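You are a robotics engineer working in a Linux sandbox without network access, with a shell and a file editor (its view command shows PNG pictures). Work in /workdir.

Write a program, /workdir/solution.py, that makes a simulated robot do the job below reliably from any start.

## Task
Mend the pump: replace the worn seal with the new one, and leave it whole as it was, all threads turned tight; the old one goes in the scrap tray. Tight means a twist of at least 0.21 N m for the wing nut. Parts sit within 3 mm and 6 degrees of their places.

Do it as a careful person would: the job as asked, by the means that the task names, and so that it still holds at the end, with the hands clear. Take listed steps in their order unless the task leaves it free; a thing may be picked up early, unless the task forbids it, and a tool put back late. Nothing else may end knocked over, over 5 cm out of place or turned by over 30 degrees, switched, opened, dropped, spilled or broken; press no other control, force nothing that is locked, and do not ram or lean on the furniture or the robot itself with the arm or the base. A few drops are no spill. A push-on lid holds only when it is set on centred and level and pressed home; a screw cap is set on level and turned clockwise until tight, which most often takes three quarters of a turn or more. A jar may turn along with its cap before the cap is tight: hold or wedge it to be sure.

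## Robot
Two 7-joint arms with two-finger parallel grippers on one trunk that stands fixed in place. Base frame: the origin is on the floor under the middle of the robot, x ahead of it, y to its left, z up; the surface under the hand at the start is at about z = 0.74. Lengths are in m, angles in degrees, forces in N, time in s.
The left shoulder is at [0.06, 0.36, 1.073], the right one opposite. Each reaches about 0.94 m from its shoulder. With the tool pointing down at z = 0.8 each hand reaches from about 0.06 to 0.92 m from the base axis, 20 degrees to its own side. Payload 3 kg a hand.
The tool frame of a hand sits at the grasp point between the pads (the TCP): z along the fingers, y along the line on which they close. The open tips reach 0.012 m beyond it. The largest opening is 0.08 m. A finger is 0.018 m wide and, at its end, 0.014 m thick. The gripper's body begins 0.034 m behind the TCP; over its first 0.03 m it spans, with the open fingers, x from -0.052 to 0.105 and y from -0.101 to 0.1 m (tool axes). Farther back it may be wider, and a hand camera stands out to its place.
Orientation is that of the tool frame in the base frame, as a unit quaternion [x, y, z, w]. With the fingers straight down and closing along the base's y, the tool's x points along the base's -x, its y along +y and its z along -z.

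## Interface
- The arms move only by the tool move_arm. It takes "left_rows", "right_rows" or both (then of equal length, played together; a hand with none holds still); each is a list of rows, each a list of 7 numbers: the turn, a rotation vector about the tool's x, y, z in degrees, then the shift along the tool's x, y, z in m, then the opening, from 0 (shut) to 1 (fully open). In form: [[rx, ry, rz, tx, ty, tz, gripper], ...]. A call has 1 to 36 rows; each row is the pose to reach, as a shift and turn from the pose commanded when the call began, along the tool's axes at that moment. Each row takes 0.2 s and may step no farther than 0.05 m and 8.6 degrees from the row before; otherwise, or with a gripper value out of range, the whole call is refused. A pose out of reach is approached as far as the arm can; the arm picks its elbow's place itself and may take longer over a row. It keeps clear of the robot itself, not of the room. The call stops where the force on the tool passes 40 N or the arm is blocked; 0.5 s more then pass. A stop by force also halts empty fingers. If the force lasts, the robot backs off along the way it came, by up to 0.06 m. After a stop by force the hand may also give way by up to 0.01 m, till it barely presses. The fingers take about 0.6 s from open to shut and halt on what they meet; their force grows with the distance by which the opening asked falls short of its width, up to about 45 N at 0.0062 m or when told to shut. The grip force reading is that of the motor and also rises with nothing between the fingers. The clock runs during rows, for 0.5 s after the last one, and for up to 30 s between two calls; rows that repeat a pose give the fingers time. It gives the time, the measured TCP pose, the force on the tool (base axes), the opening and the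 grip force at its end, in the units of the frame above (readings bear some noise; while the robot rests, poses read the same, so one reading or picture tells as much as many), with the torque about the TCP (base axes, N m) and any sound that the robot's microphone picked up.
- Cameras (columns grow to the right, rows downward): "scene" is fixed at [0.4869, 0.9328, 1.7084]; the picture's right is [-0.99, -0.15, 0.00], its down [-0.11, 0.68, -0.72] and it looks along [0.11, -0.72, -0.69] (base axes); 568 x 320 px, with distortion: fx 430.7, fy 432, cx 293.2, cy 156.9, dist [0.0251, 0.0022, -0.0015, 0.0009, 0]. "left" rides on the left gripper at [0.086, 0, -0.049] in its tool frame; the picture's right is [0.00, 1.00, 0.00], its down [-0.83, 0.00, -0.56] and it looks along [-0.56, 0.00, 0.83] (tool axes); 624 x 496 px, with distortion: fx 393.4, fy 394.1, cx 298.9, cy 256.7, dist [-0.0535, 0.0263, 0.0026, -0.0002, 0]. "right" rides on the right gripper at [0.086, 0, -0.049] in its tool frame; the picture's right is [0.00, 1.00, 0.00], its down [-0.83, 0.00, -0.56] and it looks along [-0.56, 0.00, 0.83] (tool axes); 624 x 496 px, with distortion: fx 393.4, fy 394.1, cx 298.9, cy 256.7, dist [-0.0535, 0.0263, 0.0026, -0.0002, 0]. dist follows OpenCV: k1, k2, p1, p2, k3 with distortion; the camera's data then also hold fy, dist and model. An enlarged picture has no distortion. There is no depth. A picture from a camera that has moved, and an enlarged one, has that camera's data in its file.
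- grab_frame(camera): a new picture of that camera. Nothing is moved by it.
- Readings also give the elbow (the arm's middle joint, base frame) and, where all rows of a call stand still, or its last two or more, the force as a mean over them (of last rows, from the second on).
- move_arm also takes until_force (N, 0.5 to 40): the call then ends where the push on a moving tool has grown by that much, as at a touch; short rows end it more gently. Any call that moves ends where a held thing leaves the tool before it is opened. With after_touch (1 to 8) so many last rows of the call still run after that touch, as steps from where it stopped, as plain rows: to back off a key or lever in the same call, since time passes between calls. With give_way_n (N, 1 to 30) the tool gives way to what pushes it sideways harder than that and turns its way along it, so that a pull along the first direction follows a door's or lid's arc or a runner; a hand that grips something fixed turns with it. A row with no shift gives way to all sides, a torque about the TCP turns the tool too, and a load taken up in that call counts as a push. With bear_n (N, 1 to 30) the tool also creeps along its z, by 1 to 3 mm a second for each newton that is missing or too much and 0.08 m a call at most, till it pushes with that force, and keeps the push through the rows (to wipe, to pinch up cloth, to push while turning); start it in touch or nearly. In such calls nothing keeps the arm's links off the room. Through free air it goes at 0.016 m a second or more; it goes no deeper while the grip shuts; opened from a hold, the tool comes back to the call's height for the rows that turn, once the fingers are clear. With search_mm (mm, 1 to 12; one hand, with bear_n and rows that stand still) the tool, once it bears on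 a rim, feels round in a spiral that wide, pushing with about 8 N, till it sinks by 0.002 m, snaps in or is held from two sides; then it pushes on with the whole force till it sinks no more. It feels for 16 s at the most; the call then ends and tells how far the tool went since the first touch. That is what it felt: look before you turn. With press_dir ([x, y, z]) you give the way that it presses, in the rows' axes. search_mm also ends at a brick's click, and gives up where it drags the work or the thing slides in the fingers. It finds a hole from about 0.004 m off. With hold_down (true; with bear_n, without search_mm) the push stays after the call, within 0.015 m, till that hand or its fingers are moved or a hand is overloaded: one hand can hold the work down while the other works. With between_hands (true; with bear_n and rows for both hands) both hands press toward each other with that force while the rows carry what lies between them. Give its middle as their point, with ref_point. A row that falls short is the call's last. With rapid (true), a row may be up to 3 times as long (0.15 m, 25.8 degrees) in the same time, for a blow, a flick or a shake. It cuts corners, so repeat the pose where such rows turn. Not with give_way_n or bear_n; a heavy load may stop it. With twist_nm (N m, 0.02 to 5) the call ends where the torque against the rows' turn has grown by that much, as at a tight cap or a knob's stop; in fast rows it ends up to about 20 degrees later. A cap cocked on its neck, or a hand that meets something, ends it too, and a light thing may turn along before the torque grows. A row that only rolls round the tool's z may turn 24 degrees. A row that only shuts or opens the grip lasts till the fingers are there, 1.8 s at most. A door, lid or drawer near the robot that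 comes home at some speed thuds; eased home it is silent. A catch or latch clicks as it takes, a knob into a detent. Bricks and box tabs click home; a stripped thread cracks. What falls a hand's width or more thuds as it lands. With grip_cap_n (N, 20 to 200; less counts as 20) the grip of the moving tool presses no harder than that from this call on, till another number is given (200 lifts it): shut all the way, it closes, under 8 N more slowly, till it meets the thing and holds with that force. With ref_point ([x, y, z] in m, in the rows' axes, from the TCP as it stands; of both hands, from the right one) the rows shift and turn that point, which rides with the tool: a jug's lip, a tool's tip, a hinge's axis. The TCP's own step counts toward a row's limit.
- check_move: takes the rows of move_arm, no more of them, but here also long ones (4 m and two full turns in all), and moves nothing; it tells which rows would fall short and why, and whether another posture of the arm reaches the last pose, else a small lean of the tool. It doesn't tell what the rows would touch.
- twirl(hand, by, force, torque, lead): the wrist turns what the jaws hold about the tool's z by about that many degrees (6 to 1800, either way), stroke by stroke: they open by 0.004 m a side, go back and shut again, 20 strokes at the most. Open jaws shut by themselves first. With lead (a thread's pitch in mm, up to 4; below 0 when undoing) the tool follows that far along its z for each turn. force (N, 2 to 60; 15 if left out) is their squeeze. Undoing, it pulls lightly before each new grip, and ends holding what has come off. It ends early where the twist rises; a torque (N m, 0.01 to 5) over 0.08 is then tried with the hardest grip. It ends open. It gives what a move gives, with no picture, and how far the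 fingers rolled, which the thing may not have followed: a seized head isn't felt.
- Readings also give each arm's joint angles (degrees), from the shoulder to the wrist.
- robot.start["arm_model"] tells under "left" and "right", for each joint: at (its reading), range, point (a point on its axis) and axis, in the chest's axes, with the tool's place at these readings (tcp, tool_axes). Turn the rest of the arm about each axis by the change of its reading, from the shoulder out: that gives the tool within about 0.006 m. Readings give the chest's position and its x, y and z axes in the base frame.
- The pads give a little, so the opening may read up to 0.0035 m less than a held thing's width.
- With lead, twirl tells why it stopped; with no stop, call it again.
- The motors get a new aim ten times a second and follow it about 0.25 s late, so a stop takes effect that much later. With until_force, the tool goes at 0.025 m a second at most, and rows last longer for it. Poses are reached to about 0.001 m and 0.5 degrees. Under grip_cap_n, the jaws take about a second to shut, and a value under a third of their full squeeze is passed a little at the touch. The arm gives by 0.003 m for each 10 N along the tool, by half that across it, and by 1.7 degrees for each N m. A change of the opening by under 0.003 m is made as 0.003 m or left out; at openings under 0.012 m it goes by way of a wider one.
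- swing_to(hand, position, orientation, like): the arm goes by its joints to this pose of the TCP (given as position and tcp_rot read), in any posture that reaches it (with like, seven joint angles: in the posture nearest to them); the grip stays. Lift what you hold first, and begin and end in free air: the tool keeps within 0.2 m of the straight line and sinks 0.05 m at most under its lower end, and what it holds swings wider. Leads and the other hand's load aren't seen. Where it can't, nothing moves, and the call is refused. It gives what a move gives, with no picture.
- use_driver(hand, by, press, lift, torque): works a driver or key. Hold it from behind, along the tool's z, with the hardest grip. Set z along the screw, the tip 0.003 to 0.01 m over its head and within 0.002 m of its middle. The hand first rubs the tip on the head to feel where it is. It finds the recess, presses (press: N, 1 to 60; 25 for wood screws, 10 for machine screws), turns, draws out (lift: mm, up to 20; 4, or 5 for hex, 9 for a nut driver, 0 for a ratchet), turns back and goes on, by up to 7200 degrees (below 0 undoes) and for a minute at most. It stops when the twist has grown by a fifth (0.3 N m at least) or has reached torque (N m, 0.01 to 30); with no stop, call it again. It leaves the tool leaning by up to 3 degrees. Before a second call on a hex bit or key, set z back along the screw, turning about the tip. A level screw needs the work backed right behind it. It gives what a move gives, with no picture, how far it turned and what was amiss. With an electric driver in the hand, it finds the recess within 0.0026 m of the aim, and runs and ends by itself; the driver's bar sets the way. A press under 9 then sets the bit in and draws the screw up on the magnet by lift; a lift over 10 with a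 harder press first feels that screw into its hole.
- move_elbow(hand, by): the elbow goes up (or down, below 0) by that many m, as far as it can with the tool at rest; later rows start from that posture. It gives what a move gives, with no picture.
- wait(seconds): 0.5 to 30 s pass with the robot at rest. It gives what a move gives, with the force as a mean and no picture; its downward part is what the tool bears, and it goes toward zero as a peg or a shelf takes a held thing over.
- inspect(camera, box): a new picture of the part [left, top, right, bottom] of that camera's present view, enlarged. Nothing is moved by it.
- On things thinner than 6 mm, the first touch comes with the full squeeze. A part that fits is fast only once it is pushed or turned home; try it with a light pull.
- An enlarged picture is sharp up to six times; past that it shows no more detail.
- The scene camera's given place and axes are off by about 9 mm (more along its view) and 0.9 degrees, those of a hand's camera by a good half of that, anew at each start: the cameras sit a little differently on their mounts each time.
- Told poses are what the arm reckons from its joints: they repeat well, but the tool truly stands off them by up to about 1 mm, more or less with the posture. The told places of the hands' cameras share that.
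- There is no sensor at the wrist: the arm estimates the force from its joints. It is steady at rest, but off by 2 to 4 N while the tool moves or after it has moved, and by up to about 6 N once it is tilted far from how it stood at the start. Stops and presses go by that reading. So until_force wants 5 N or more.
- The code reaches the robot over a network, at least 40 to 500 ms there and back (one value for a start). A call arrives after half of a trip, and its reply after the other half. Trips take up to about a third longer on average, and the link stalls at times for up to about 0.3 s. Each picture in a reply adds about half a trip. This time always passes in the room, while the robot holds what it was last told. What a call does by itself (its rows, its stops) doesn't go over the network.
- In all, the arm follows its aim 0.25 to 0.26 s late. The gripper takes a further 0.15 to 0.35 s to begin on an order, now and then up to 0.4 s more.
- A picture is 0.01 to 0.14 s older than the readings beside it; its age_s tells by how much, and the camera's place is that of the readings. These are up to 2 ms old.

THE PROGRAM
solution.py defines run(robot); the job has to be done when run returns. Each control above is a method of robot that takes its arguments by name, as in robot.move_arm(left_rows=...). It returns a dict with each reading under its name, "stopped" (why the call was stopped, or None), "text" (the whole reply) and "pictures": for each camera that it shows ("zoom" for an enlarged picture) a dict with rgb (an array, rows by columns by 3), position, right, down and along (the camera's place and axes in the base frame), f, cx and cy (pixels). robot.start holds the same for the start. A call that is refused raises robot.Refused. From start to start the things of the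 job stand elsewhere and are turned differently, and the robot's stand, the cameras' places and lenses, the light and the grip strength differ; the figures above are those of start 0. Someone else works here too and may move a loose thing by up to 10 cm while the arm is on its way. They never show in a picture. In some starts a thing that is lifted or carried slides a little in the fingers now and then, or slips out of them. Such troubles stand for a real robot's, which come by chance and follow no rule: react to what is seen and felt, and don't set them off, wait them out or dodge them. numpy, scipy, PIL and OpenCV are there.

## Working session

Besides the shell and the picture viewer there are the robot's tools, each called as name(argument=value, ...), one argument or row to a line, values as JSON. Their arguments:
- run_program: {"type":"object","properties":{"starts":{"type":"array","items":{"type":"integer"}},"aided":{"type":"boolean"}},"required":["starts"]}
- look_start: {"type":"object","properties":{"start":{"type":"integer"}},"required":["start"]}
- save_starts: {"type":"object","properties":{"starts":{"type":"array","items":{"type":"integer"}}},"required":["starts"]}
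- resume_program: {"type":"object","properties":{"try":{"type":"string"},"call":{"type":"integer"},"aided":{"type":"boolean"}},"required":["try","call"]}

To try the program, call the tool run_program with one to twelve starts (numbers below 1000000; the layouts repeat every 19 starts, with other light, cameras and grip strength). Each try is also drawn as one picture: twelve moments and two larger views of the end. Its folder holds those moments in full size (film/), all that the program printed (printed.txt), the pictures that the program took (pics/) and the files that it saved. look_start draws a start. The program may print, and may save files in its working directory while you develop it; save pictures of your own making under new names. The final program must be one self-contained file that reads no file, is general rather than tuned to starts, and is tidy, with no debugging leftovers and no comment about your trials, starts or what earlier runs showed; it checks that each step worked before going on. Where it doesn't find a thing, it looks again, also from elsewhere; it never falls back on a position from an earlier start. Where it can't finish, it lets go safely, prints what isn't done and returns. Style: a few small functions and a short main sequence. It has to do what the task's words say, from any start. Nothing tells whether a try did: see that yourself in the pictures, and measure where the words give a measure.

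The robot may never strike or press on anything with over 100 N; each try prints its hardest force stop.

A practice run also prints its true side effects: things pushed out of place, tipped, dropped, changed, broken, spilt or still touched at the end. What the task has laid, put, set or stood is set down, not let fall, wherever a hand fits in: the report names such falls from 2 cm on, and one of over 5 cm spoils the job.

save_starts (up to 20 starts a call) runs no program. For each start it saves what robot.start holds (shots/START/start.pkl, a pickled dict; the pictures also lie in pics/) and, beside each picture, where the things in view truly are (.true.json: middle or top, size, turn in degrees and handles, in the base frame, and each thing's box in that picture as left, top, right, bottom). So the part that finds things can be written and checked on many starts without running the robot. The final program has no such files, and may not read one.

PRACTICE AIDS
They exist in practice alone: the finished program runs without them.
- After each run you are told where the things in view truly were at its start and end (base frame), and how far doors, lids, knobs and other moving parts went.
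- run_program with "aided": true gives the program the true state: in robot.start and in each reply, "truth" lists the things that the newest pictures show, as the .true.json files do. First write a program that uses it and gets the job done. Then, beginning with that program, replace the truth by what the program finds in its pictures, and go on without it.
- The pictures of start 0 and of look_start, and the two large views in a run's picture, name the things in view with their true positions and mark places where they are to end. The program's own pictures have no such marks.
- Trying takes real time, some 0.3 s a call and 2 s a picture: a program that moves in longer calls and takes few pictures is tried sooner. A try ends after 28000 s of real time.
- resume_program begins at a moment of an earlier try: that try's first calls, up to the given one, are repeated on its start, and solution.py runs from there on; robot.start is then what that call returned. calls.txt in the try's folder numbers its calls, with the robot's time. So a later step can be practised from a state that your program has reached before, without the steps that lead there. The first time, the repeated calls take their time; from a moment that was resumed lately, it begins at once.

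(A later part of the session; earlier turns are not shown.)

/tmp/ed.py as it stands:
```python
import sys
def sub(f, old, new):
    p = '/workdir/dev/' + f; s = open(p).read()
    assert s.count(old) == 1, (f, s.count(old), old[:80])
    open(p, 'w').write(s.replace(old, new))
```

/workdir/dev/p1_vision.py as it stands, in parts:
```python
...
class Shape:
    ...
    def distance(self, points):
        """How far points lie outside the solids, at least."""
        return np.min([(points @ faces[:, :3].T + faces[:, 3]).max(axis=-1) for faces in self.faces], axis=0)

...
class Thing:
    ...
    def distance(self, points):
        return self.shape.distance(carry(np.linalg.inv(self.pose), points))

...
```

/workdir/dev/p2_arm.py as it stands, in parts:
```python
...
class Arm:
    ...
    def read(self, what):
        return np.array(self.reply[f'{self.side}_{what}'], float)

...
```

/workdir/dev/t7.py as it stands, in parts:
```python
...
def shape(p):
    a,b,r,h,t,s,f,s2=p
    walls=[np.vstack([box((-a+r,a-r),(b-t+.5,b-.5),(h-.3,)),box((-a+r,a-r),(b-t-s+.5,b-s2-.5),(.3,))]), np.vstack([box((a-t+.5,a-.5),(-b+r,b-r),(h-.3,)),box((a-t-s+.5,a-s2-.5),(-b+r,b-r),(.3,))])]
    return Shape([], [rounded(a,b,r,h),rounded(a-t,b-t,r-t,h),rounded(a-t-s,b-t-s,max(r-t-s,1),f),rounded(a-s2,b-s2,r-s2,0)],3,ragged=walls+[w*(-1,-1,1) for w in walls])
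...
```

```bash
cd /workdir; sed -n 1,72p runs/061_start499/log.txt | cut -c1-230; ls runs/061_start499; cat dev/inj.py
```

```text
  1 4s r travel<travel n14 [ 0.3601 -0.4212  1.0802] [0.1 0.1 0. ] F [0.2, -0.6, 0.6] Tz 0.12 gap 0.0799  
  2 6s l travel<find_pump n7 [0.38   0.3005 1.0997] [0. 0. 0.] F [1.6, 0.7, -0.1] Tz -0.11 gap 0.0799  
  4 9s l travel<find_pump n11 [0.3801 0.0001 1.1004] [0. 0. 0.] F [0.6, 0.1, -0.4] Tz 0.02 gap 0.0799  
  6 11s l travel<find_pump n8 [0.5401 0.1002 1.1003] [0. 0. 0.] F [-0.4, 0.9, -0.2] Tz -0.06 gap 0.0799  
  8 18s l calibrate_left<survey n3 [0.5646 0.0776 1.0595] [ 0.   0.  -0.1] F [1.0, 0.7, -0.8] Tz -0.08 gap 0.0799  
  10 21s l calibrate_left<survey n8 [0.5652 0.3383 1.0599] [0. 0. 0.] F [0.6, 0.5, -0.8] Tz -0.14 gap 0.0799  
  12 24s l calibrate_left<survey n11 [0.595  0.2376 0.9395] [ 0.2 -0.  69.9] F [0.8, 0.0, 0.1] Tz -0.05 gap 0.0799  
  14 27s l calibrate_left<survey n11 [0.5854 0.2084 0.94  ] [ 0.1 -0.2  0.1] F [0.2, 0.5, 0.2] Tz -0.05 gap 0.0799  
  16 30s l calibrate_left<survey n13 [0.625  0.1778 0.9401] [  0.3   0.  -80. ] F [-0.1, 0.4, 0.0] Tz -0.01 gap 0.0799  
  18 34s l calibrate_left<survey n14 [0.6251 0.2085 0.9498] [   0.1   -0.2 -169.9] F [1.1, -0.2, 0.9] Tz -0.05 gap 0.0799  
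  20 37s l calibrate_left<survey n10 [0.6253 0.2079 0.9004] [   0.    0. -110.] F [0.1, 0.9, 0.5] Tz -0.12 gap 0.0799  
  22 42s l calibrate_left<survey n20 [0.6255 0.2082 0.8999] [-0.1 -0.  20. ] F [0.8, -1.1, 0.1] Tz -0.12 gap 0.0799  
    23 calib [0.6251 0.2101 0.74  ] yaw -0.1 tilt 0 mount [1.6795 0.0348 0.3738] [0.0211 0.0021 0.2159] [0.61 0.61 0.62 0.6  0.61 0.62 0.6  0.56] 
  24 48s l feel_height<calibrate_left n2 [0.6252 0.2106 0.8783] [-0.   0.1 19.9] F [1.0, -0.4, 0.3] Tz 0.11 gap 0.022  
  25 50s l lower<feel_height n10 [0.6252 0.21   0.8664] [-0.   0.1 19.9] F [0.6, -0.1, 1.2] Tz -0.06 gap 0.022  stopped in row 6 (left hand): the force on the tool changed by as much as was asked; the commanded pose now li
  26 51s l lower<feel_height n6 [0.6252 0.2099 0.8664] [-0.   0.1 19.9] F [-1.3, -0.3, 5.7] Tz -0.03 gap 0.022  stopped in row 2 (left hand): the force on the tool changed by as much as was asked; the commanded pose now li
  27 52s l feel_height<calibrate_left n3 [0.625  0.2105 0.9167] [-0.1 -0.1 20. ] F [0.7, -0.9, -1.3] Tz 0.0 gap 0.022  
    27 calib [0.6251 0.2101 0.7399] yaw -0.1 tilt 0 mount [ 1.6751 -0.0222  0.4566] [0.0209 0.0029 0.2162] [0.61 0.61 0.62 0.6  0.61 0.62 0.6  0.56] 
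    27 spot leaflet span 0.330 agree 0.88 [0.7956 0.1147 0.7399] yaw -9.5 tilt 0 moved [ 20.5 -95.4   0. ] TRUE [0.887, 0.101, 0.873] yaw -99.0 tilt 0
    27 spot leaflet span 0.330 agree 0.87 [0.7953 0.115  0.7399] yaw -9.5 tilt 0 moved [ 20.2 -95.1   0. ] TRUE [0.887, 0.101, 0.873] yaw -99.0 tilt 0
    27 spot leaflet span 0.330 agree 0.44 [0.8797 0.5297 0.7399] yaw -5.2 tilt 0 moved [104.6 319.6   0. ] TRUE [0.887, 0.101, 0.873] yaw -99.0 tilt 0
    27 spot tray span 0.330 agree 0.84 [ 0.6217 -0.0107  0.7399] yaw 45.8 tilt 0 moved [  -3.4 -220.8    0. ] TRUE [0.62, -0.009, 0.751] yaw 46.0 tilt 0
    27 spot tray span 0.330 agree 0.84 [ 0.6211 -0.0099  0.7399] yaw 45.6 tilt 0 moved [  -4. -220.    0.] TRUE [0.62, -0.009, 0.751] yaw 46.0 tilt 0
    27 spot tray span 0.330 agree 0.14 [0.64   0.0386 0.7399] yaw 22.2 tilt 0 moved [  14.9 -171.6    0. ] TRUE [0.62, -0.009, 0.751] yaw 46.0 tilt 0
    27 spot new seal span 0.330 agree 0.92 [0.5111 0.1591 0.7399] yaw 0.0 tilt 0 moved [-114.  -51.    0.] TRUE [0.511, 0.159, 0.747] yaw 53.0 tilt 0
    27 spot new seal span 0.330 agree 0.89 [0.511  0.1592 0.7399] yaw 0.0 tilt 0 moved [-114.2  -51.     0. ] TRUE [0.511, 0.159, 0.747] yaw 53.0 tilt 0
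    27 spot new seal span 0.330 agree 0.83 [0.5109 0.16   0.7399] yaw 0.0 tilt 0 moved [-114.2  -50.1    0. ] TRUE [0.511, 0.159, 0.747] yaw 53.0 tilt 0
  28 66s l travel<travel n13 [0.3593 0.4192 1.079 ] [-0.1 -0.2  0. ] F [1.9, 0.0, 0.2] Tz -0.02 gap 0.022  
  29 70s r travel<calibrate_right n17 [0.5758 0.0401 0.9602] [ 0.   0.2 79.9] F [-1.0, -0.7, 1.2] Tz 0.07 gap 0.0799  
  31 73s r travel<calibrate_right n8 [0.4853 0.1097 0.9602] [ 0.2 -0.1 50.1] F [0.8, -1.5, 0.7] Tz 0.07 gap 0.0799  
  33 75s r travel<calibrate_right n8 [0.4859 0.1098 0.9604] [-0.   0.1 14.8] F [1.2, -0.4, -0.8] Tz 0.06 gap 0.0799  
    34 calib [0.6251 0.2101 0.7399] yaw -0.1 tilt 0 mount [ 3.6064 -0.5208  5.8943] [-0.1564 -0.5837  0.6007] [0.59 0.62 0.61] 
  35 81s r travel<travel n17 [ 0.3603 -0.4203  1.08  ] [0.2 0.2 0.2] F [-0.6, -0.9, -1.3] Tz 0.02 gap 0.0799  
  36 85s l travel<unscrew n12 [0.6037 0.2562 0.8821] [ 0.  -0.2  0. ] F [0.0, -0.1, 0.3] Tz -0.05 gap 0.0169  
    37 spot wing nut 1 span 0.008 agree 0.68 [0.604  0.2563 0.8179] yaw 90.1 tilt 0 moved [ 0.4 -0.1  0. ] TRUE [0.603, 0.256, 0.826] yaw -90.0 tilt 0
  38 90s l travel<take n16 [0.6041 0.2571 0.8817] [  0.1  -0.1 -89.8] F [0.2, 0.0, 0.5] Tz -0.18 gap 0.0169  
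    39 spot wing nut 1 span 0.008 agree 0.64 [0.6038 0.2565 0.8179] yaw 90.5 tilt 0 moved [-0.3  0.2  0. ] TRUE [0.603, 0.256, 0.826] yaw -90.0 tilt 0
  40 92s l settle<take n2 [0.6041 0.2566 0.854 ] [  0.1  -0.1 -89.4] F [0.2, 0.1, -0.3] Tz -0.01 gap 0.0169  
  41 swing err [0.3 0.2 0.1] 
  42 95s l lower<take n9 [0.6031 0.2566 0.8318] [  0.1  -0.1 -89.4] F [0.4, 0.1, 0.3] Tz -0.07 gap 0.0169  
  43 97s l grip<take n2 [0.6034 0.2567 0.8319] [  0.1  -0.1 -89.4] F [2.4, -0.3, 0.4] Tz -0.04 gap 0.0112  
  44 99s l unscrew<remove n9 [0.6034 0.2558 0.8322] [ 0.   0.2 80.3] F [-1.7, -1.4, 1.3] Tz -0.12 gap 0.0112  
  45 105s l unscrew<remove n23 [0.6034 0.2559 0.8333] [-0.1  0.1 80.2] F [0.4, -0.9, 0.3] Tz 0.09 gap 0.0112  
  46 112s l unscrew<remove n23 [0.6034 0.2559 0.8334] [ 0.   0.2 80.2] F [0.0, 0.2, -0.3] Tz -0.04 gap 0.0112  
  47 118s l unscrew<remove n23 [0.6035 0.256  0.8337] [ 0.2  0.1 80. ] F [0.9, -0.3, -0.7] Tz -0.04 gap 0.0112  
  48 124s l unscrew<remove n23 [0.6035 0.2563 0.8341] [-0.1  0.1 80.2] F [0.9, -1.1, 0.1] Tz -0.09 gap 0.0112  
  49 131s l unscrew<remove n23 [0.6035 0.2565 0.8348] [ 0.   0.  80.3] F [-1.4, -0.4, 0.2] Tz -0.19 gap 0.0112  
  50 137s l unscrew<remove n23 [0.6037 0.2556 0.8353] [-0.2  0.  80.3] F [-1.5, -1.5, 0.4] Tz -0.12 gap 0.0112  
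  51 143s l unscrew<remove n23 [0.6038 0.256  0.8356] [ 0.  0. 80.] F [0.2, 0.6, 1.6] Tz 0.03 gap 0.0112  
  52 150s l unscrew<remove n23 [0.6036 0.2563 0.8364] [-0.1  0.1 80.2] F [-1.0, -0.6, 1.4] Tz -0.06 gap 0.0112  
  53 156s l unscrew<remove n23 [0.6034 0.2557 0.8372] [-0.1  0.1 80.2] F [-3.4, -0.9, 1.2] Tz -0.13 gap 0.0112  
  54 162s l unscrew<remove n23 [0.6034 0.256  0.8372] [ 0.   0.2 80. ] F [-0.8, -0.5, -0.4] Tz -0.11 gap 0.0112  
  55 168s l unscrew<remove n23 [0.6034 0.256  0.8375] [-0.1 -0.1 80. ] F [-0.7, -0.5, -0.5] Tz -0.03 gap 0.0112  
  56 174s l comes_along<unscrew n24 [0.6035 0.2562 0.8428] [ 0.2 -0.  80.2] F [-0.3, 0.4, -1.1] Tz -0.09 gap 0.0112  
  57 179s l travel<set_down n19 [0.4446 0.2497 0.7713] [ -0.   -0.1 -20.2] F [0.4, -0.6, 0.7] Tz -0.07 gap 0.0112  
  58 182s l lower<set_down n8 [0.4447 0.2502 0.7538] [ -0.   -0.1 -20.1] F [0.1, -0.5, 1.2] Tz -0.07 gap 0.0112  
  59 183s l grip<let_go n2 [0.4447 0.2502 0.7538] [ -0.   -0.1 -20.1] F [0.0, -0.4, 1.2] Tz -0.09 gap 0.0173  
  60 184s l let_go<set_down n3 [0.4446 0.25   0.803 ] [ -0.   -0.1 -20.1] F [0.4, -0.9, -1.4] Tz -0.01 gap 0.0173  
    61 spot wing nut 1 span 0.008 agree 0.64 [0.4454 0.25   0.7399] yaw 159.8 tilt 0 moved [ 0.7 -0.2  0. ] TRUE [0.445, 0.25, 0.748] yaw -20.0 tilt 0
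  62 187s l travel<unscrew n8 [0.6034 0.1635 0.882 ] [-0.1  0.  -0.2] F [1.0, 1.2, 0.3] Tz 0.04 gap 0.0173  
    63 spot wing nut 2 span 0.008 agree 0.75 [0.6039 0.1639 0.8179] yaw 90.0 tilt 0 moved [ 0.4 -0.   0. ] TRUE [0.603, 0.164, 0.826] yaw -90.0 tilt 0
  64 192s l travel<take n16 [0.6037 0.1638 0.8817] [  0.3  -0.2 -89.9] F [1.4, -0.7, 1.1] Tz -0.1 gap 0.0173  
    65 spot wing nut 2 span 0.008 agree 0.71 [0.6037 0.1637 0.8179] yaw 90.0 tilt 0 moved [-0.2 -0.2  0. ] TRUE [0.603, 0.164, 0.826] yaw -90.0 tilt 0
  66 194s l settle<take n2 [0.6036 0.1646 0.854 ] [  0.1  -0.1 -89.8] F [1.0, 0.2, 1.4] Tz -0.11 gap 0.0173  
  67 swing err [-0.3 -0.4  0.2] 
  68 197s l lower<take n9 [0.6034 0.1639 0.8322] [  0.1  -0.1 -89.8] F [1.2, -1.1, 0.8] Tz -0.12 gap 0.0173  
  69 198s l grip<take n2 [0.6036 0.1639 0.8322] [  0.   -0.2 -89.8] F [1.5, -1.2, 1.0] Tz -0.16 gap 0.0112  
  70 201s l unscrew<remove n8 [0.6035 0.1637 0.8326] [-0.1  0.1 65.1] F [1.0, 1.5, 0.3] Tz 0.02 gap 0.0112  
  71 207s l unscrew<remove n23 [0.6034 0.1634 0.8325] [-0.1 -0.2 65.3] F [0.0, -0.1, 1.4] Tz -0.04 gap 0.0112  
  72 213s l unscrew<remove n23 [0.6037 0.1635 0.8334] [-0.1 -0.1 65.3] F [1.3, 0.9, -0.6] Tz -0.12 gap 0.0112  
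  73 220s l unscrew<remove n23 [0.6035 0.163  0.8338] [-0.1  0.1 65.3] F [-1.1, -1.2, 0.0] Tz -0.05 gap 0.0112  
  74 226s l unscrew<remove n23 [0.6037 0.1636 0.8338] [-0.1  0.1 65.3] F [0.5, 0.6, 0.2] Tz -0.01 gap 0.0112  
calls.txt
film
film.png
log.pkl
log.txt
pics
printed.txt
solution.py
INJECT.update({'new seal': (0.7, 1), 'impeller': (0.4, 1), 'retainer': (0.3, 1), 'wing nut': (0.15, 1), 'worn seal': (0.4, 1), 'casing': (0.15, 1)}); LIMIT[0] = 1300
```

```bash
cd /workdir/dev; cat p2_arm.py
```

```text
# Moving. An aim is x, y, z of the TCP, the tool's lean about x and y, and its yaw.

DOWN = frame(turn=(0, 180, 0))
TIP = 0.0125
PALM = Shape([np.vstack([box((-22, 22), (-100, 100), (-34,)), box((-33, 33), (-102, 102), (-50, -100))]),
              box((-52, -25), (-18, 18), (-34, -80)), box((68, 105), (-18, 18), (-34, -75)),
              box((30, 70), (-6, 6), (-55, -90)), lathe((55, -100), (65, -260), sides=8)], spacing=8)
FINGER = Shape([np.vstack([box((-9, 9), (0, 14), (12,)), box((-10, 10), (0, 20.5), (-12,))]),
                np.vstack([box((-10, 10), (7, 20.5), (-12,)), box((-11, 11), (12, 26.5), (-34,))])], spacing=3)


def tool_pose(aim):
    return frame(aim[:3], (aim[3], aim[4], 0)) @ upright(yaw=aim[5]) @ DOWN


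def aim_of(pose, near):
    """The aim for a tool pose, with the yaw that is nearest to a given one."""
    axis = np.cross((0, 0, -1), pose[:3, 2])
    lean = axis / (np.linalg.norm(axis) + 1e-12) * np.degrees(np.arccos(np.clip(-pose[2, 2], -1, 1)))
    yaw = yaw_of(frame(turn=-lean) @ pose @ DOWN)
    return np.array([*pose[:3, 3], *lean[:2], near + (yaw - near + 180) % 360 - 180])


def leaning(yaw, lean):
    """The tool leaning about the line on which the fingers close. With a lean above 0 the camera goes up."""
    return upright(yaw=yaw) @ frame(turn=(0, lean, 0)) @ DOWN


def dip(lean):
    """How far the fingers reach below the TCP."""
    return TIP * np.cos(np.radians(lean)) + 0.009 * abs(np.sin(np.radians(lean)))


def shifted(aim, x=0.0, y=0.0, z=0.0, yaw=0.0):
    return np.asarray(aim) + (x, y, z, 0, 0, yaw)


def backed(aim, distance):
    return shifted(aim, *(-distance * tool_pose(aim)[:3, 2]))


def line(start, end, step=0.04, turn=7.0):
    """Evenly spaced aims after start, up to end."""
    change = end - start
    count = max(np.linalg.norm(change[:3]) / step, (np.linalg.norm(change[3:5]) + abs(change[5])) / turn, 1)
    return list(np.linspace(start, end, int(np.ceil(count - 1e-6)) + 1)[1:])


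class Arm:
    def __init__(self, robot, side):
        self.robot, self.side, self.reply = robot, side, robot.start
        self.sign = 1 if side == 'left' else -1
        self.aim, self.opening = aim_of(self.pose(), 0), 0.08
        self.home = np.array([0.36, 0.42 * self.sign, 1.08, 0, 0, 0])
        self.shoulder = robot.start['chest position'] + np.array(robot.start['arm_model'][side]['point'][1])
        self.lens, self.mount = View(robot.start['pictures'][side]), np.eye(4)
        self.lens.told = between(self.pose(), self.lens.told)
        self.load, self.hold, self.least_gap, self.sounds = None, None, 0.0, ''

    def read(self, what):
        return np.array(self.reply[f'{self.side}_{what}'], float)

    def pose(self):
        return frame(self.read('position'), Rotation.from_quat(self.read('tcp_rot')).as_rotvec(degrees=True))

    def aim_for(self, pose):
        return aim_of(pose, -60 * self.sign)

    def reaches(self, aim):
        """Whether the upper arm and forearm span the way to the wrist, and the wrist can bend and turn so far."""
        axis = tool_pose(aim)[:3, 2]
        way = aim[:3] - 0.207 * axis - self.shoulder
        along, across = way @ axis, np.linalg.norm(np.cross(way, axis)) - 0.088
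        span = np.hypot(along, across)
        if not 0.25 < span < 0.709:
            return False
        bend = np.degrees(np.arctan2(across, along) - np.arccos((span ** 2 + 0.0476) / (0.786 * span)))
        return bend > -13 and -200 <= aim[5] * self.sign <= 80

    def pieces(self, aim, opening):
        tool = tool_pose(aim)
        pieces = [Thing('palm', PALM, pose=tool)]
        if self.load:
            pieces.append(replace(self.load, pose=tool @ self.hold))
        return pieces + [Thing('finger', FINGER, pose=tool @ upright(yaw=turn) @ upright(y=opening / 2))
                         for turn in (0, 180)]

    def call(self, control, **arguments):
        """Use a control that moves the arm. Tells whether it ran to its end, and checks that the load is still held."""
        try:
            self.reply = getattr(self.robot, control)(**arguments)
        except self.robot.Refused as refusal:
            self.aim = self.aim_for(self.pose())
            raise Trouble(f'the {self.side} arm refused a move: {refusal}') from None
        self.sounds += self.reply.get('heard') or ''
        if self.reply['stopped']:
            self.aim = self.aim_for(self.pose())
        if self.load and self.opening == 0 and self.read('finger_gap') < self.least_gap:
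            thing = self.load
            thing.pose = self.pose() @ self.hold
            self.let_go(thing)
            raise Trouble(f'the {thing.name} left the fingers')
        return not self.reply['stopped']

    def rows(self, steps):
        """Pairs of aim and opening, as the robot takes them."""
        rows, turn = [], np.zeros(3)
        for aim, opening in steps:
            change = between(tool_pose(self.aim), tool_pose(aim))
            before, turn = turn, turn_of(change)
            if np.linalg.norm(turn - before) > 180:
                turn -= 360 * turn / np.linalg.norm(turn)
            rows.append([float(value) for value in (*turn, *change[:3, 3], min(1, opening / 0.08))])
        return {f'{self.side}_rows': rows}

    def play(self, steps, **guards):
        """Go through pairs of aim and opening. Tells whether the arm got to the end of them."""
        for first in range(0, len(steps), 36):
            rows = self.rows(steps[first:first + 36])
            self.aim, self.opening = steps[first:first + 36][-1]
            if not self.call('move_arm', **rows, **guards):
                return False
        return True

    def move(self, *aims, opening=None, step=0.04, turn=7.0, **guards):
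        opening = self.opening if opening is None else opening
        aims = [self.aim, *map(np.array, aims)]
        path = [aim for start, end in zip(aims, aims[1:]) for aim in line(start, end, step, turn)]
        return self.play([(aim, opening) for aim in path + aims[-1:]], **guards)

    def go(self, *aims, **how):
        """Move through free air, and check that the hand arrives."""
        if not self.move(*aims, **how) or np.linalg.norm(self.read('position') - self.aim[:3]) > 0.006:
            self.aim = self.aim_for(self.pose())
            raise Trouble(f'the {self.side} hand did not get to its aim: {self.reply["stopped"] or "out of reach"}')

    def settle(self, aim, like=None):
        """Go to an aim, and be rid of the drift that stops leave in the commanded pose. Joint angles may be given."""
        self.go(aim)
        turn = Rotation.from_matrix(tool_pose(aim)[:3, :3]).as_quat()
        self.call('swing_to', hand=self.side, position=aim[:3].tolist(), orientation=turn.tolist(),
                  like=list(like or self.reply[f'{self.side}_joint angles']))

    def lower(self, aim, force=8):
        """Move slowly to an aim. Tells whether the way was free; a touch counts when it is felt twice."""
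        return any(self.move(aim, step=0.003, until_force=force) for _ in range(2))

    def grip(self, opening):
        self.play([(self.aim, opening)] * 2)
        return float(self.read('finger_gap'))

    def let_go(self, thing):
        self.load = None
        self.grip(max(self.read('finger_gap'), thing.width) + thing.play)
        self.move(backed(self.aim, HOVER))

    def look(self, point=None, radius=None, blockers=()):
        """An enlarged picture of a ball around a point, or of all that the camera sees."""
        size = np.array(self.lens.log.shape[1::-1])
        middle = half = size / 2
        if point is not None:
            point = carry(np.linalg.inv(self.pose()), point)
            self.lens.mount = self.mount
            distance = np.linalg.norm(point - self.lens.eye())
            half = half * np.clip(1.15 * self.lens.f * radius / distance / half[1], 1 / 6, 1)
            middle = np.clip(self.lens.project(point), half, size - half)
        corners = [int(value) for value in (*(middle - half), *(middle + half))]
        picture = self.robot.inspect(camera=self.side, box=corners)['pictures']['zoom']
        _, *own = self.pieces(self.aim_for(self.pose()), self.read('finger_gap'))
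        view = View(picture, self.mount, [*blockers, *own])
        view.told[:3, 3] = (self.pose() @ self.lens.told)[:3, 3]
        return view

    def check_hold(self):
        """See how the load sits: it may have turned as the fingers shut, or slid in them since."""
        thing, tool = self.load, self.pose()
        view = self.look(carry(tool @ self.hold, thing.shape.middle), thing.shape.radius + 0.006)
        view.told = between(tool, view.told)
        view.blockers = [replace(finger, pose=between(tool, finger.pose)) for finger in view.blockers[-2:]]
        slides = box((0,), np.linspace(-0.001, 0.001, 5), np.linspace(-0.002, 0.008, 21))
        seen, hold = refine(view, thing, best_pose(view, thing.shape, [self.hold], slides, 0.0005)[1], (1, 2))
        if seen < SEEN - 0.07:
            raise Trouble(f'the {thing.name} sits askew in the fingers')
        if thing.shape is IMPELLER:  # one vane is like the next: it takes the hexagonal bore to tell the turn
            fits = [fit([view], HEXAGON, hold @ upright(yaw=turn), 0.001, (1, 2, 5)) for turn in range(-30, 30, 10)]
            hold = max(fits, key=lambda each: view.agreement(HEXAGON, each))
        self.hold = hold
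```

```bash
cd /workdir/dev; cat p1_vision.py
```

```text
"""Replace the worn seal of a small pump.

Every thing on the bench is a set of convex solids. Their edges are fitted to the pictures of the
hand cameras, and the same solids tell where a hand has room. The hand cameras are calibrated on
the pump. Shapes are given in mm, everything else in m and degrees.
"""
from contextlib import suppress
from dataclasses import dataclass, replace
from itertools import islice, product

import cv2
import numpy as np
from scipy.optimize import least_squares, minimize
from scipy.spatial import ConvexHull
from scipy.spatial.transform import Rotation

HOVER = 0.05    # from this far back a hand looks at what it is about to take
PITCH = 0.001   # of the studs' thread
THREAD = 0.0065  # how far a wing nut rises before it is free
TIGHT = 0.55    # the rise of the wrist's twist at which a nut is tight, with room for the error of that reading
SEEN = 0.42     # the agreement of outline and picture from which a thing counts as seen


class Trouble(Exception):
    """A step did not work."""


class Lost(Trouble):
    """A thing cannot be found."""


# Geometry

def frame(place=(0, 0, 0), turn=(0, 0, 0)):
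    """A 4x4 pose from a place and a rotation vector."""
    pose = np.eye(4)
    pose[:3, :3] = Rotation.from_rotvec(turn, degrees=True).as_matrix()
    pose[:3, 3] = place
    return pose


def upright(x=0.0, y=0.0, z=0.0, yaw=0.0):
    return frame((x, y, z), (0, 0, yaw))


def carry(pose, points):
    return np.asarray(points) @ pose[:3, :3].T + pose[:3, 3]


def between(a, b):
    """Pose b in the frame of pose a."""
    return np.linalg.inv(a) @ b


def nudged(pose, shift=(0, 0, 0), turn=(0, 0, 0)):
    """A pose shifted, and turned on the spot, along the axes of the base."""
    return frame(pose[:3, 3] + shift, turn) @ frame(-pose[:3, 3]) @ pose


def turn_of(pose):
    return Rotation.from_matrix(pose[:3, :3]).as_rotvec(degrees=True)


def yaw_of(pose):
    return np.degrees(np.arctan2(pose[1, 0], pose[0, 0]))


def tilt_of(pose):
    return np.degrees(np.arccos(np.clip(pose[2, 2], -1, 1)))


def grid(span, step):
    """Level shifts that cover a square."""
    ticks = np.arange(-round(span / step), round(span / step) + 1) * step
    return np.stack(np.meshgrid(ticks, ticks, 0.0), axis=-1).reshape(-1, 3)


def ring(radius, z, x=0.0, y=0.0, sides=32):
    angle = np.arange(sides) * 2 * np.pi / sides
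    return np.c_[x + radius * np.cos(angle), y + radius * np.sin(angle), np.full(sides, z)]


def oblong(x, y, radius, z):
    """The rim of a rectangle with round corners."""
    rim = carry(upright(yaw=9), ring(radius, z, sides=20))
    return rim + np.sign(rim) * (x - radius, y - radius, 0)


def lathe(*profile, **where):
    return np.vstack([ring(radius, z, **where) for radius, z in profile])


def box(xs, ys, zs):
    return np.array(list(product(xs, ys, zs)), float)


class Shape:
    """Convex solids and the rims of holes in them, with points along their edges. Ragged solids have none."""

    def __init__(self, solids, rims=(), spacing=1.0, ragged=()):
        hulls = [ConvexHull(np.asarray(solid) / 1000) for solid in (*solids, *ragged)]
        self.faces = [np.unique(hull.equations.round(7), axis=0) for hull in hulls]
        self.tops = {hull.max_bound[2] for hull in hulls}
        self.corners = np.vstack([hull.points for hull in hulls])
        self.middle = (self.corners.min(axis=0) + self.corners.max(axis=0)) / 2
        self.radius = np.linalg.norm(self.corners - self.middle, axis=1).max()
        edges = [edge for hull in hulls[:len(solids)] for edge in self.hull_edges(hull)]
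        for rim in rims:
            edges += [(a, b, (0, 0, 1), (0, 0, -1), True) for a, b in zip(rim / 1000, np.roll(rim, 1, 0) / 1000)]
        rows = []
        for a, b, left, right, sharp in edges:
            length = np.linalg.norm(b - a)
            count = max(1, round(length * 1000 / spacing))
            rows += [[*(a + (b - a) * (k + 0.5) / count), *(b - a) / length, *left, *right, sharp]
                     for k in range(count)]
        self.edges = np.array(rows)
        self.skin = np.vstack([self.edges[::len(rows) // 400 + 1, :3], *(solid / 1000 for solid in ragged)])

    @staticmethod
    def hull_edges(hull):
        for i, neighbours in enumerate(hull.neighbors):
            for k, j in enumerate(neighbours):
                left, right = hull.equations[i, :3], hull.equations[j, :3]
                if i < j and left @ right < 0.9999:
                    a, b = hull.points[np.delete(hull.simplices[i], k)]
                    yield a, b, left, right, left @ right < 0.85

    def distance(self, points):
        """How far points lie outside the solids, at least."""
        return np.min([(points @ faces[:, :3].T + faces[:, 3]).max(axis=-1) for faces in self.faces], axis=0)

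    def passage(self, points, ways, margin):
        """What share of their ways points go before they have left the solids behind for good."""
        share = np.zeros(len(points))
        for faces in self.faces:
            change = ways @ faces[:, :3].T + 1e-12
            cross = (margin - points @ faces[:, :3].T - faces[:, 3]) / change
            enter, leave = np.where(change < 0, cross, 0).max(axis=1), np.where(change > 0, cross, 1).min(axis=1)
            share = np.maximum(share, leave * (enter < leave))
        return share

    def hides(self, points, eye):
        return self.passage(points, eye - points, -0.0001) > 0

    def outline(self, eye):
        """The edge points that show from a place, and the directions of their edges."""
        points, along, left, right, sharp = np.split(self.edges, [3, 6, 9, 12], axis=1)
        left, right = ((eye - points) * left).sum(axis=1) > 0, ((eye - points) * right).sum(axis=1) > 0
        shown = (left != right) | (left & (sharp[:, 0] > 0))
        shown[shown] = ~self.hides(points[shown], eye)
        return points[shown], along[shown]


# The things

STUDS = [(51 * np.cos(angle), 51 * np.sin(angle)) for angle in np.radians([115, -115, 0])]
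JIG = ([box((-71.5, 71.5), (-71.5, 71.5), (0, 5.5)), lathe((54, 5.5), (54, 14)), lathe((37.6, 41), (37.6, 52)),
        lathe((4.5, 49), (4.5, 81), sides=12), lathe((3.5, 81), (3.5, 91), sides=12)]
       + [lathe((8.6, 42), (8.6, 52), x=x, y=y, sides=20) for x, y in STUDS]
       + [lathe((2.8, 52), (2.8, 88), x=x, y=y, sides=10) for x, y in STUDS])
CASING = ([lathe((37.8, 0), (37.8, 24.5), (36.3, 26)), lathe((17, 26), (17, 56)), lathe((18.5, 56), (18.5, 62)),
           lathe((10.7, -30), (10.7, -57.7), sides=20)[:, ::-1] + (0, 0, 12)]
          + [lathe((8.3, 0), (8.3, 26.3), x=x, y=y, sides=20) for x, y in STUDS])
WING = np.array([(x, y, z) for y in (-1.4, 1.4) for x, z in
                 [(5.2, 1.5), (9, 1.5), (14.5, 8.5), (14.5, 14.7), (13, 17), (9, 17), (7, 14.7), (5.2, 8.5)]])
VANES = [carry(upright(yaw=turn), [(23, 0, 0), (29, 0, 0), (29, 0, 6), (23, 0, 6)]) for turn in range(0, 360, 10)]
WALLS = [np.vstack([box((-46, 46), (36, 39), (0,)), box((-46, 46), (41, 44), (19.8,))]),
         np.vstack([box((47, 50), (-35, 35), (0,)), box((52, 54.8), (-35, 35), (19.8,))])]

WHOLE_PUMP = Shape(JIG + [solid + (0, 0, 52) for solid in CASING]
                   + [lathe((6.6, 78), (6.6, 87), x=x, y=y, sides=16) for x, y in STUDS], [ring(11.8, 114)], 2.5)
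BARE_PUMP = Shape(JIG, [ring(12, 52)], 2.5, [lathe((30, 14), (30, 41), sides=16)])
COVER = Shape(CASING, [ring(11.8, 62)] + [ring(3.5, 26.3, x, y, 12) for x, y in STUDS], 2)
NUT = Shape([lathe((6.6, 0), (6.6, 9), sides=24), WING, WING * (-1, 1, 1)],
            [ring(3.3, z, sides=24) for z in (0, 9)], 0.6)
RETAINER = Shape([lathe((9, 0), (9, 11.9), (7.6, 13))], [ring(4.9, 0), ring(9, 8.7)])
IMPELLER = Shape([lathe((22, 3), (22, 6)), lathe((9.5, 6), (9.5, 17.5))],
                 [*VANES, ring(22, 0), ring(5, 0), ring(5, 18)], ragged=[lathe((29, 0), (29, 5.9))])
HEXAGON = Shape([], [ring(5.35, z, sides=6) for z in (0, 18)], 0.3,
                [lathe((9.5, 0), (9.5, 17.5)), lathe((29, 0), (29, 5.3))])
SEAL = Shape([lathe((11, 0), (12, 1), (12, 5)), lathe((12, 10.6), (12, 14))], [ring(6.2, 0), ring(5.3, 14)],
             ragged=[lathe((11.3, 5), (11.3, 10.6))])
TRAY = Shape([], [oblong(55, 44.2, 11, 20), oblong(50.3, 39.5, 6, 0)], 3,
             [*WALLS, *(wall * (-1, -1, 1) for wall in WALLS), box((-47, 47), (-36, 36), (0, 4))])
LEAFLET = Shape([np.vstack([box((0, 193), (-210, 210), (0,)), box((141,), (-210, 210), (265,))])], spacing=8)

# Weights of log red, green and blue, and a constant, by which a colour is told from the bench's
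BLUE, NOT_BLUE, RED, PALE = (-1, 0, 1, -0.45), (1, 0, -1, 0.45), (1, -1, 0, -0.45), (-1, 0, 1, -0.18)


@dataclass(eq=False)
class Thing:
    name: str
    shape: Shape
    symmetry: int = 0         # the least turn that leaves it as it was; 0 where it is round
    tint: tuple = ()          # its colour, where that matters
    patch: tuple = ()         # points of it that have this colour
    seat: np.ndarray = None   # its pose in the pump's frame
    grip: float = 0.0         # the height of the TCP over its foot when it is held
    width: float = 0.0        # the finger gap then
    play: float = 0.011       # how much wider the fingers open around it
    falls: tuple = ()         # the tilt and roll of each way in which it may lie after a fall
    rights: float = 35        # let go at a smaller tilt than this, it tips onto its foot
    pose: np.ndarray = None

    @property
    def opening(self):
        return self.width + self.play

    @property
    def middle(self):
        return carry(self.pose, self.shape.middle)

    @property
    def bottom(self):
        return carry(self.pose, self.shape.corners)[:, 2].min()

    def distance(self, points):
        return self.shape.distance(carry(np.linalg.inv(self.pose), points))

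    def hides(self, points, eye):
        inward = np.linalg.inv(self.pose)
        return self.shape.hides(carry(inward, points), carry(inward, eye))

    def encloses(self, other):
        """Whether another thing would have to be inside this one, and not just on a shaft or stud of it."""
        core = carry(other.pose, other.shape.middle + ring(0.0065, 0, sides=8))
        return self.shape.radius >= other.shape.radius and np.median(self.distance(core)) < 0.0012

    def attitudes(self, askew):
        """Its poses at the origin: as it was, and as it may rest on level ground or else lean on something."""
        slants, poses = product(range(15, 180, 15), range(0, self.symmetry or 1, 60)), [self.pose]
        for tilt, roll in slants if askew else ((0, 0), *self.falls):
            half = 180 if tilt % 180 else self.symmetry // 2
            poses += [upright(yaw=yaw_of(self.pose) + turn) @ frame(turn=(tilt, 0, 0)) @ upright(yaw=roll)
                      for turn in range(-half, half + 1, 10 + 5 * askew)]
        for pose in poses:
            x, y, _ = carry(pose, self.shape.middle * (0, 0, 1))
            yield nudged(pose, (-x, -y, -replace(self, pose=pose).bottom))


def make_things():
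    seal = dict(patch=ring(9, 13, sides=6), seat=upright(z=0.049), grip=0.0165, width=0.0223, falls=[(90, 0)])
    things = [
        Thing('pump', BARE_PUMP, 360, BLUE, ring(28, 78, sides=8)),
        Thing('leaflet', LEAFLET, 120, PALE, box((70,), (-120, -40, 40, 120), (130,))),
        Thing('tray', TRAY, 180, RED, ring(25, 12, sides=6)),
        Thing('casing', COVER, 360, BLUE, ring(28, 26, sides=8), upright(z=0.052), 0.050, 0.0335),
        Thing('retainer', RETAINER, seat=upright(z=0.082), grip=0.0145, width=0.0167, falls=[(90, 0), (180, 0)]),
        Thing('impeller', IMPELLER, 10, seat=upright(z=0.063), grip=0.0215, width=0.0182,
              falls=[(15, 0), (180, 0)], rights=78),
        Thing('worn seal', SEAL, tint=NOT_BLUE, **seal),
        Thing('new seal', SEAL, tint=BLUE, **seal)]
    things += [Thing(f'wing nut {n + 1}', NUT, 180, seat=upright(x / 1000, y / 1000, 0.078), grip=0.014, width=0.011,
                     play=0.0055, falls=[(90, 20), (90, -20), (120, 0), (180, 0)]) for n, (x, y) in enumerate(STUDS)]
    return {thing.name: thing for thing in things}


# Seeing

class View:
    """An enlarged picture, with the correction of its camera's place and the things that block it."""

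    def __init__(self, picture, mount=np.eye(4), blockers=()):
        self.told = frame(picture['position'], Rotation.from_matrix(
            np.c_[picture['right'], picture['down'], picture['along']]).as_rotvec(degrees=True))
        self.mount, self.blockers = mount, [replace(thing) for thing in blockers]
        self.f, self.centre = picture['f'], np.array([picture['cx'], picture['cy']])
        self.log = np.log(np.asarray(picture['rgb'], np.float32) + 12)

    def eye(self, pose=np.eye(4)):
        return between(pose, self.told @ self.mount)[:3, 3]

    def project(self, points, pose=np.eye(4)):
        seen = carry(between(self.told @ self.mount, pose), points)
        return self.centre + self.f * seen[..., :2] / np.maximum(seen[..., 2:], 0.01)

    def scale(self, shape, pose):
        """Pixels to a metre at a thing."""
        return self.f / max(0.03, carry(between(self.told @ self.mount, pose), shape.middle)[2])

    def shows(self, points, pose=np.eye(4)):
        pixels = self.project(points, pose)
        shown = np.all((pixels > 3) & (pixels < np.array(self.log.shape[1::-1]) - 4), axis=-1)
        for other in self.blockers:
            shown[shown] = ~other.hides(carry(pose, points[shown]), self.eye())
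        return shown

    def tinted(self, thing, wood, shifts=np.zeros((1, 3))):
        """For each shift of a thing, whether the picture has its colour there."""
        colours = sample(self.log, self.project(carry(thing.pose, thing.patch / 1000) + shifts[:, None]))
        return np.median((colours - wood) @ thing.tint[:3], axis=1) + thing.tint[3] > 0

    def busy(self, points):
        """Whether the picture has edges of several directions at points, as wood grain has not."""
        corners = sum(cv2.cornerMinEigenVal(plane, 7) for plane in cv2.split(cv2.GaussianBlur(self.log, (0, 0), 1)))
        return sample(cv2.dilate(corners, np.ones((9, 9)))[..., None], self.project(points))[..., 0] > 0.05 ** 2

    def outline(self, shape, pose):
        """A shape's edge points with their pixels and the normals of the edges there."""
        points, along = shape.outline(self.eye(pose))
        pixels = self.project(points, pose)
        step = self.project(points + 1e-4 * along, pose) - pixels
        return points, pixels, step[:, ::-1] * (1, -1) / (np.linalg.norm(step, axis=1, keepdims=True) + 1e-9)

    def directions(self, shape, pose, reach=0.0):
        """For each pixel the doubled angle of the edges within reach: a vector, short where there are none."""
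        scale = self.scale(shape, pose)
        blur = max(1.0, 0.00015 * scale)
        dy, dx = (slope * blur for slope in np.gradient(cv2.GaussianBlur(self.log, (0, 0), blur), axis=(0, 1)))
        field = np.dstack([(dx * dx - dy * dy).sum(axis=2), (2 * dx * dy).sum(axis=2)])
        field /= (dx * dx + dy * dy).sum(axis=2, keepdims=True) + 0.003
        return np.pad(cv2.GaussianBlur(field, (0, 0), 0.1 + reach * scale / 2)[1:-1, 1:-1], ((1, 1), (1, 1), (0, 0)))

    def suits(self, field, points, normals):
        """How well directions run along an outline, or each of several. A straight edge or grain does not count."""
        wanted = doubled(normals) - doubled(normals).sum(axis=0) / max(1, len(normals))
        return (sample(field, self.project(points)) * wanted).sum(axis=(-2, -1))

    def match(self, shape, pose, reach):
        """Pair a shape's edge points with edges of the picture within reach."""
        points, pixels, normals = self.outline(shape, pose)
        shown = self.shows(points, pose)
        points, pixels, normals = points[shown], pixels[shown], normals[shown]
        reach = max(2.0, reach * self.scale(shape, pose))
        blur, offsets = max(0.8, reach / 8), np.linspace(-reach, reach, 33)
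        image = cv2.GaussianBlur(self.log, (0, 0), blur)
        ahead, behind = (sample(image, pixels[:, None] + (offsets[:, None] + shift) * normals[:, None])
                         for shift in (blur, -blur))
        contrast = np.linalg.norm(ahead - behind, axis=2)
        inner = contrast[:, 1:-1]
        strength = ((inner >= contrast[:, :-2]) & (inner > contrast[:, 2:])) * inner / (inner + 0.15)
        each, best = np.arange(len(points)), (strength * np.exp(-1.5 * (offsets[1:-1] / reach) ** 2)).argmax(axis=1)
        before, at, after = (contrast[each, best + k] for k in range(3))
        fine = np.clip(0.5 * (before - after) / np.minimum(before - 2 * at + after, -1e-6), -1, 1)
        targets = pixels + (offsets[best + 1] + fine * reach / 16)[:, None] * normals
        return points, targets, normals, strength[each, best]

    def agreement(self, shape, pose):
        """How well the picture's edges run along those of a shape: 0 by chance, 1 at best."""
        points, pixels, normals = self.outline(shape, pose)
        shown = self.shows(points, pose)
        field = self.directions(shape, pose)
        return (sample(field, pixels[shown]) * doubled(normals[shown])).sum() / max(shown.sum(), 0.4 * len(shown), 1)


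def sample(image, pixels):
    flat = np.asarray(pixels, np.float32).reshape(-1, 1, 2)
    parts = [cv2.remap(image, flat[k:k + 30000], None, cv2.INTER_LINEAR, borderMode=cv2.BORDER_REPLICATE)
             for k in range(0, len(flat), 30000)]
    return np.concatenate(parts or [image[:0, :1]]).reshape(*np.shape(pixels)[:-1], image.shape[2])


def doubled(normals):
    return np.c_[normals[:, 0] ** 2 - normals[:, 1] ** 2, 2 * normals[:, 0] * normals[:, 1]]


def agreement(views, thing):
    return np.mean([view.agreement(thing.shape, thing.pose) for view in views])


def best_pose(view, shape, poses, shifts, step):
    """Of some poses, each moved by all shifts, the one whose outline suits a picture best, with its score."""
    field, tiles = view.directions(shape, poses[0], step), np.round(shifts / 0.1) @ (1, 1000, 0)
    best = (0.0, poses[0])
    for tile, pose in product(np.unique(tiles), poses):
        some = shifts[tiles == tile]
        points, _, normals = view.outline(shape, frame(some.mean(axis=0)) @ pose)
        stride = len(points) // max(70, 150000 // len(shifts)) + 1
        points, normals = points[::stride], normals[::stride]
        scores = view.suits(field, carry(pose, points) + some[:, None], normals) / len(points)
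        if scores.max() > best[0]:
            best = (scores.max(), frame(some[scores.argmax()]) @ pose)
    return best


def search(view, thing, span, wood=None):
    """The best pose within span of where a thing is thought to be. With the bench's colour given, its own counts."""
    step = min(thing.shape.radius / 14, span / 8)
    shifts = grid(span, step)
    if wood is not None:
        shifts = shifts[view.tinted(thing, wood, shifts)]
        shifts = shifts[view.shows(thing.middle + shifts)]
    turns = np.arange(-thing.symmetry / 2, thing.symmetry / 2 + 1, 5)
    return best_pose(view, thing.shape, [nudged(thing.pose, turn=(0, 0, turn)) for turn in turns], shifts, step)


def climb(views, shape, pose):
    """Shift and turn a pose freely, in ever finer steps, till it suits the pictures best. Gives its score too."""
    for step in shape.radius / np.array([14, 14, 28, 56]):
        sights = []
        for view in views:
            points, _, normals = view.outline(shape, pose)
            shown = view.shows(points, pose)
            field = view.directions(shape, pose, step) / max(shown.sum(), 0.4 * len(shown), 1)
            sights.append((view, field, points[shown], normals[shown]))

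        def moved(steps):
            turn = np.degrees(steps[3:] * step / shape.radius)
            return pose @ frame(shape.middle + steps[:3] * step, turn) @ frame(-shape.middle)

        def cost(steps):
            return 0.0003 * steps @ steps - np.mean([view.suits(field, carry(moved(steps), points), normals)
                                                     for view, field, points, normals in sights])

        best = minimize(cost, np.zeros(6), method='Nelder-Mead',
                        options=dict(initial_simplex=np.eye(7, 6), xatol=0.1, fatol=0.002))
        pose = moved(best.x)
    return -best.fun, pose


def adjust(views, shape, matches, pose, reach, free, calibrate):
    """Move a pose along its free axes, and the camera on its mount if asked, till matched edges meet."""
    mount, sizes = views[0].mount, [view.scale(shape, pose) * reach / 4 for view in views]

    def apply(steps):
        change = np.zeros(6)
        change[list(free)] = steps[:len(free)]
        for view in views if calibrate else ():
            view.mount = mount @ frame(steps[-6:-3] / 1000, steps[-3:])
        return nudged(pose, change[:3] / 1000, change[3:])

    def misfit(steps):
        moved = apply(steps)
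        errors = np.concatenate([((view.project(points, moved) - targets) * normals).sum(axis=1) / size
                                 for view, size, (points, targets, normals, _) in zip(views, sizes, matches)])
        weights = np.concatenate([match[3] for match in matches])
        return np.r_[weights * np.sign(errors) * np.sqrt(np.log1p(errors ** 2)), 0.02 * steps]

    return apply(least_squares(misfit, np.zeros(len(free) + 6 * calibrate), max_nfev=15, diff_step=1e-4).x)


def fit(views, shape, pose, reach, free=(0, 1, 5), calibrate=False):
    """Draw a pose onto the edges in the pictures, from a first reach down to a quarter of it."""
    for share in (1, 0.7, 0.5, 0.35, 0.25):
        matches = [view.match(shape, pose, reach * share) for view in views]
        pose = adjust(views, shape, matches, pose, reach * share, free, calibrate)
    return pose


def evidence(views, thing):
    """How strongly pictures speak for a pose, each allowed a little shift. Many edges count for more than few."""
    poses = [climb([view], thing.shape, thing.pose)[1] for view in views]
    return sum(view.agreement(thing.shape, pose) * np.sqrt(len(view.outline(thing.shape, pose)[0]))
               for view, pose in zip(views, poses))


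def triangulate(views, thing, span, reach, free, calibrate=False):
    """Find a thing in each of several pictures, and fit one pose to them all."""
    starts = [search(view, replace(thing, symmetry=min(30, thing.symmetry)), span)[1] for view in views]
    matches = [view.match(thing.shape, start, reach) for view, start in zip(views, starts)]
    pose = adjust(views, thing.shape, matches, thing.pose, 5 * reach, free, calibrate)
    return fit(views, thing.shape, pose, reach, free, calibrate)


def refine(view, thing, pose, free):
    """Fit a thing's place along some axes, and its turn where that shows. Gives the agreement and the pose."""
    free += (5,) if thing.symmetry or 40 < tilt_of(pose) < 140 else ()
    pose = fit([view], thing.shape, pose, thing.shape.radius / 12, free)
    return view.agreement(thing.shape, pose), pose


def spot(view, thing, span, wood=None):
    """How well a thing shows within span of where it is thought to be, and its pose there."""
    starts = (search(view, thing, span, wood)[1], thing.pose)
    return max((refine(view, thing, start, (0, 1)) for start in starts[:1 + (wood is None)]), key=lambda find: find[0])
```

```bash
cd /workdir/dev; cat > /tmp/e.py <<'EOF'
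exec(open('/tmp/ed.py').read())
sub('p1_vision.py', """        return self.shape.radius >= other.shape.radius and np.median(self.distance(core)) < 0.0012
""", """        margin = 0.005 if self.shape is other.shape else 0.0012
        return self.shape.radius >= other.shape.radius and np.median(self.distance(core)) < margin
""")
EOF
python3 /tmp/e.py; grep -n "margin = " p1_vision.py; cat resume.sh; cd ..; grep -n "inject\|Trying\|found\|Stopped" runs/061_start497/log.txt | cut -c1-200 | head -60
```

```text
228:        margin = 0.005 if self.shape is other.shape else 0.0012
#!/bin/bash
# resume.sh RUN CALL: build a solution that replays the tape up to CALL and then goes on live
cd /workdir/dev; echo "REPLAY = ('$1', $2)" > /tmp/rep.py; ./build.sh p9_log.py /tmp/rep.py
119:inject casing at row 3 of 19 [0.6   0.211 0.853] 
120:  122 425s l travel<set_down n19 [0.5995 0.211  0.853 ] [ -0.1  -0.1 -19.7] F [-0.6, 0.7, 0.0] Tz 0.05 gap 0.0  injected
123:Trying again: the casing left the fingers
133:found casing [534. 269. 776.] tilt 131 in 30 calls TRUE [0.533, 0.27, 0.774] yaw 134.0 tilt 131
146:Trying again: the fingers missed the casing
153:found casing [534. 259. 775.] tilt 131 in 17 calls TRUE [0.532, 0.259, 0.774] yaw 119.0 tilt 131
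163:Trying again: the fingers missed the casing
170:found casing [528. 249. 775.] tilt 131 in 18 calls TRUE [0.526, 0.249, 0.774] yaw 104.0 tilt 131
184:Trying again: the casing left the fingers
201:found casing [524. 265. 775.] tilt 131 in 51 calls TRUE [0.523, 0.266, 0.774] yaw 102.0 tilt 131
213:Trying again: the casing left the fingers
234:found casing [524. 269. 775.] tilt 131 in 34 calls TRUE [0.522, 0.269, 0.774] yaw 99.0 tilt 131
245:Trying again: the casing left the fingers
252:found casing [531. 279. 775.] tilt 131 in 14 calls TRUE [0.53, 0.279, 0.774] yaw 96.0 tilt 131
262:Trying again: the fingers missed the casing
272:found casing [531. 279. 774.] tilt 131 in 16 calls TRUE [0.529, 0.279, 0.774] yaw 96.0 tilt 131
285:Trying again: the fingers missed the casing
294:found casing [525. 280. 775.] tilt 131 in 22 calls TRUE [0.523, 0.281, 0.774] yaw 103.0 tilt 131
305:Trying again: the casing left the fingers
314:found casing [524. 285. 775.] tilt 131 in 21 calls TRUE [0.523, 0.285, 0.774] yaw 100.0 tilt 131
324:Trying again: the fingers missed the casing
325:Stopped because too many troubles with the casing. Not done: remove casing; remove retainer; remove impeller; scrap worn seal; slide_on new seal; slide_on impeller; press_on retainer; slide_on cas
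```

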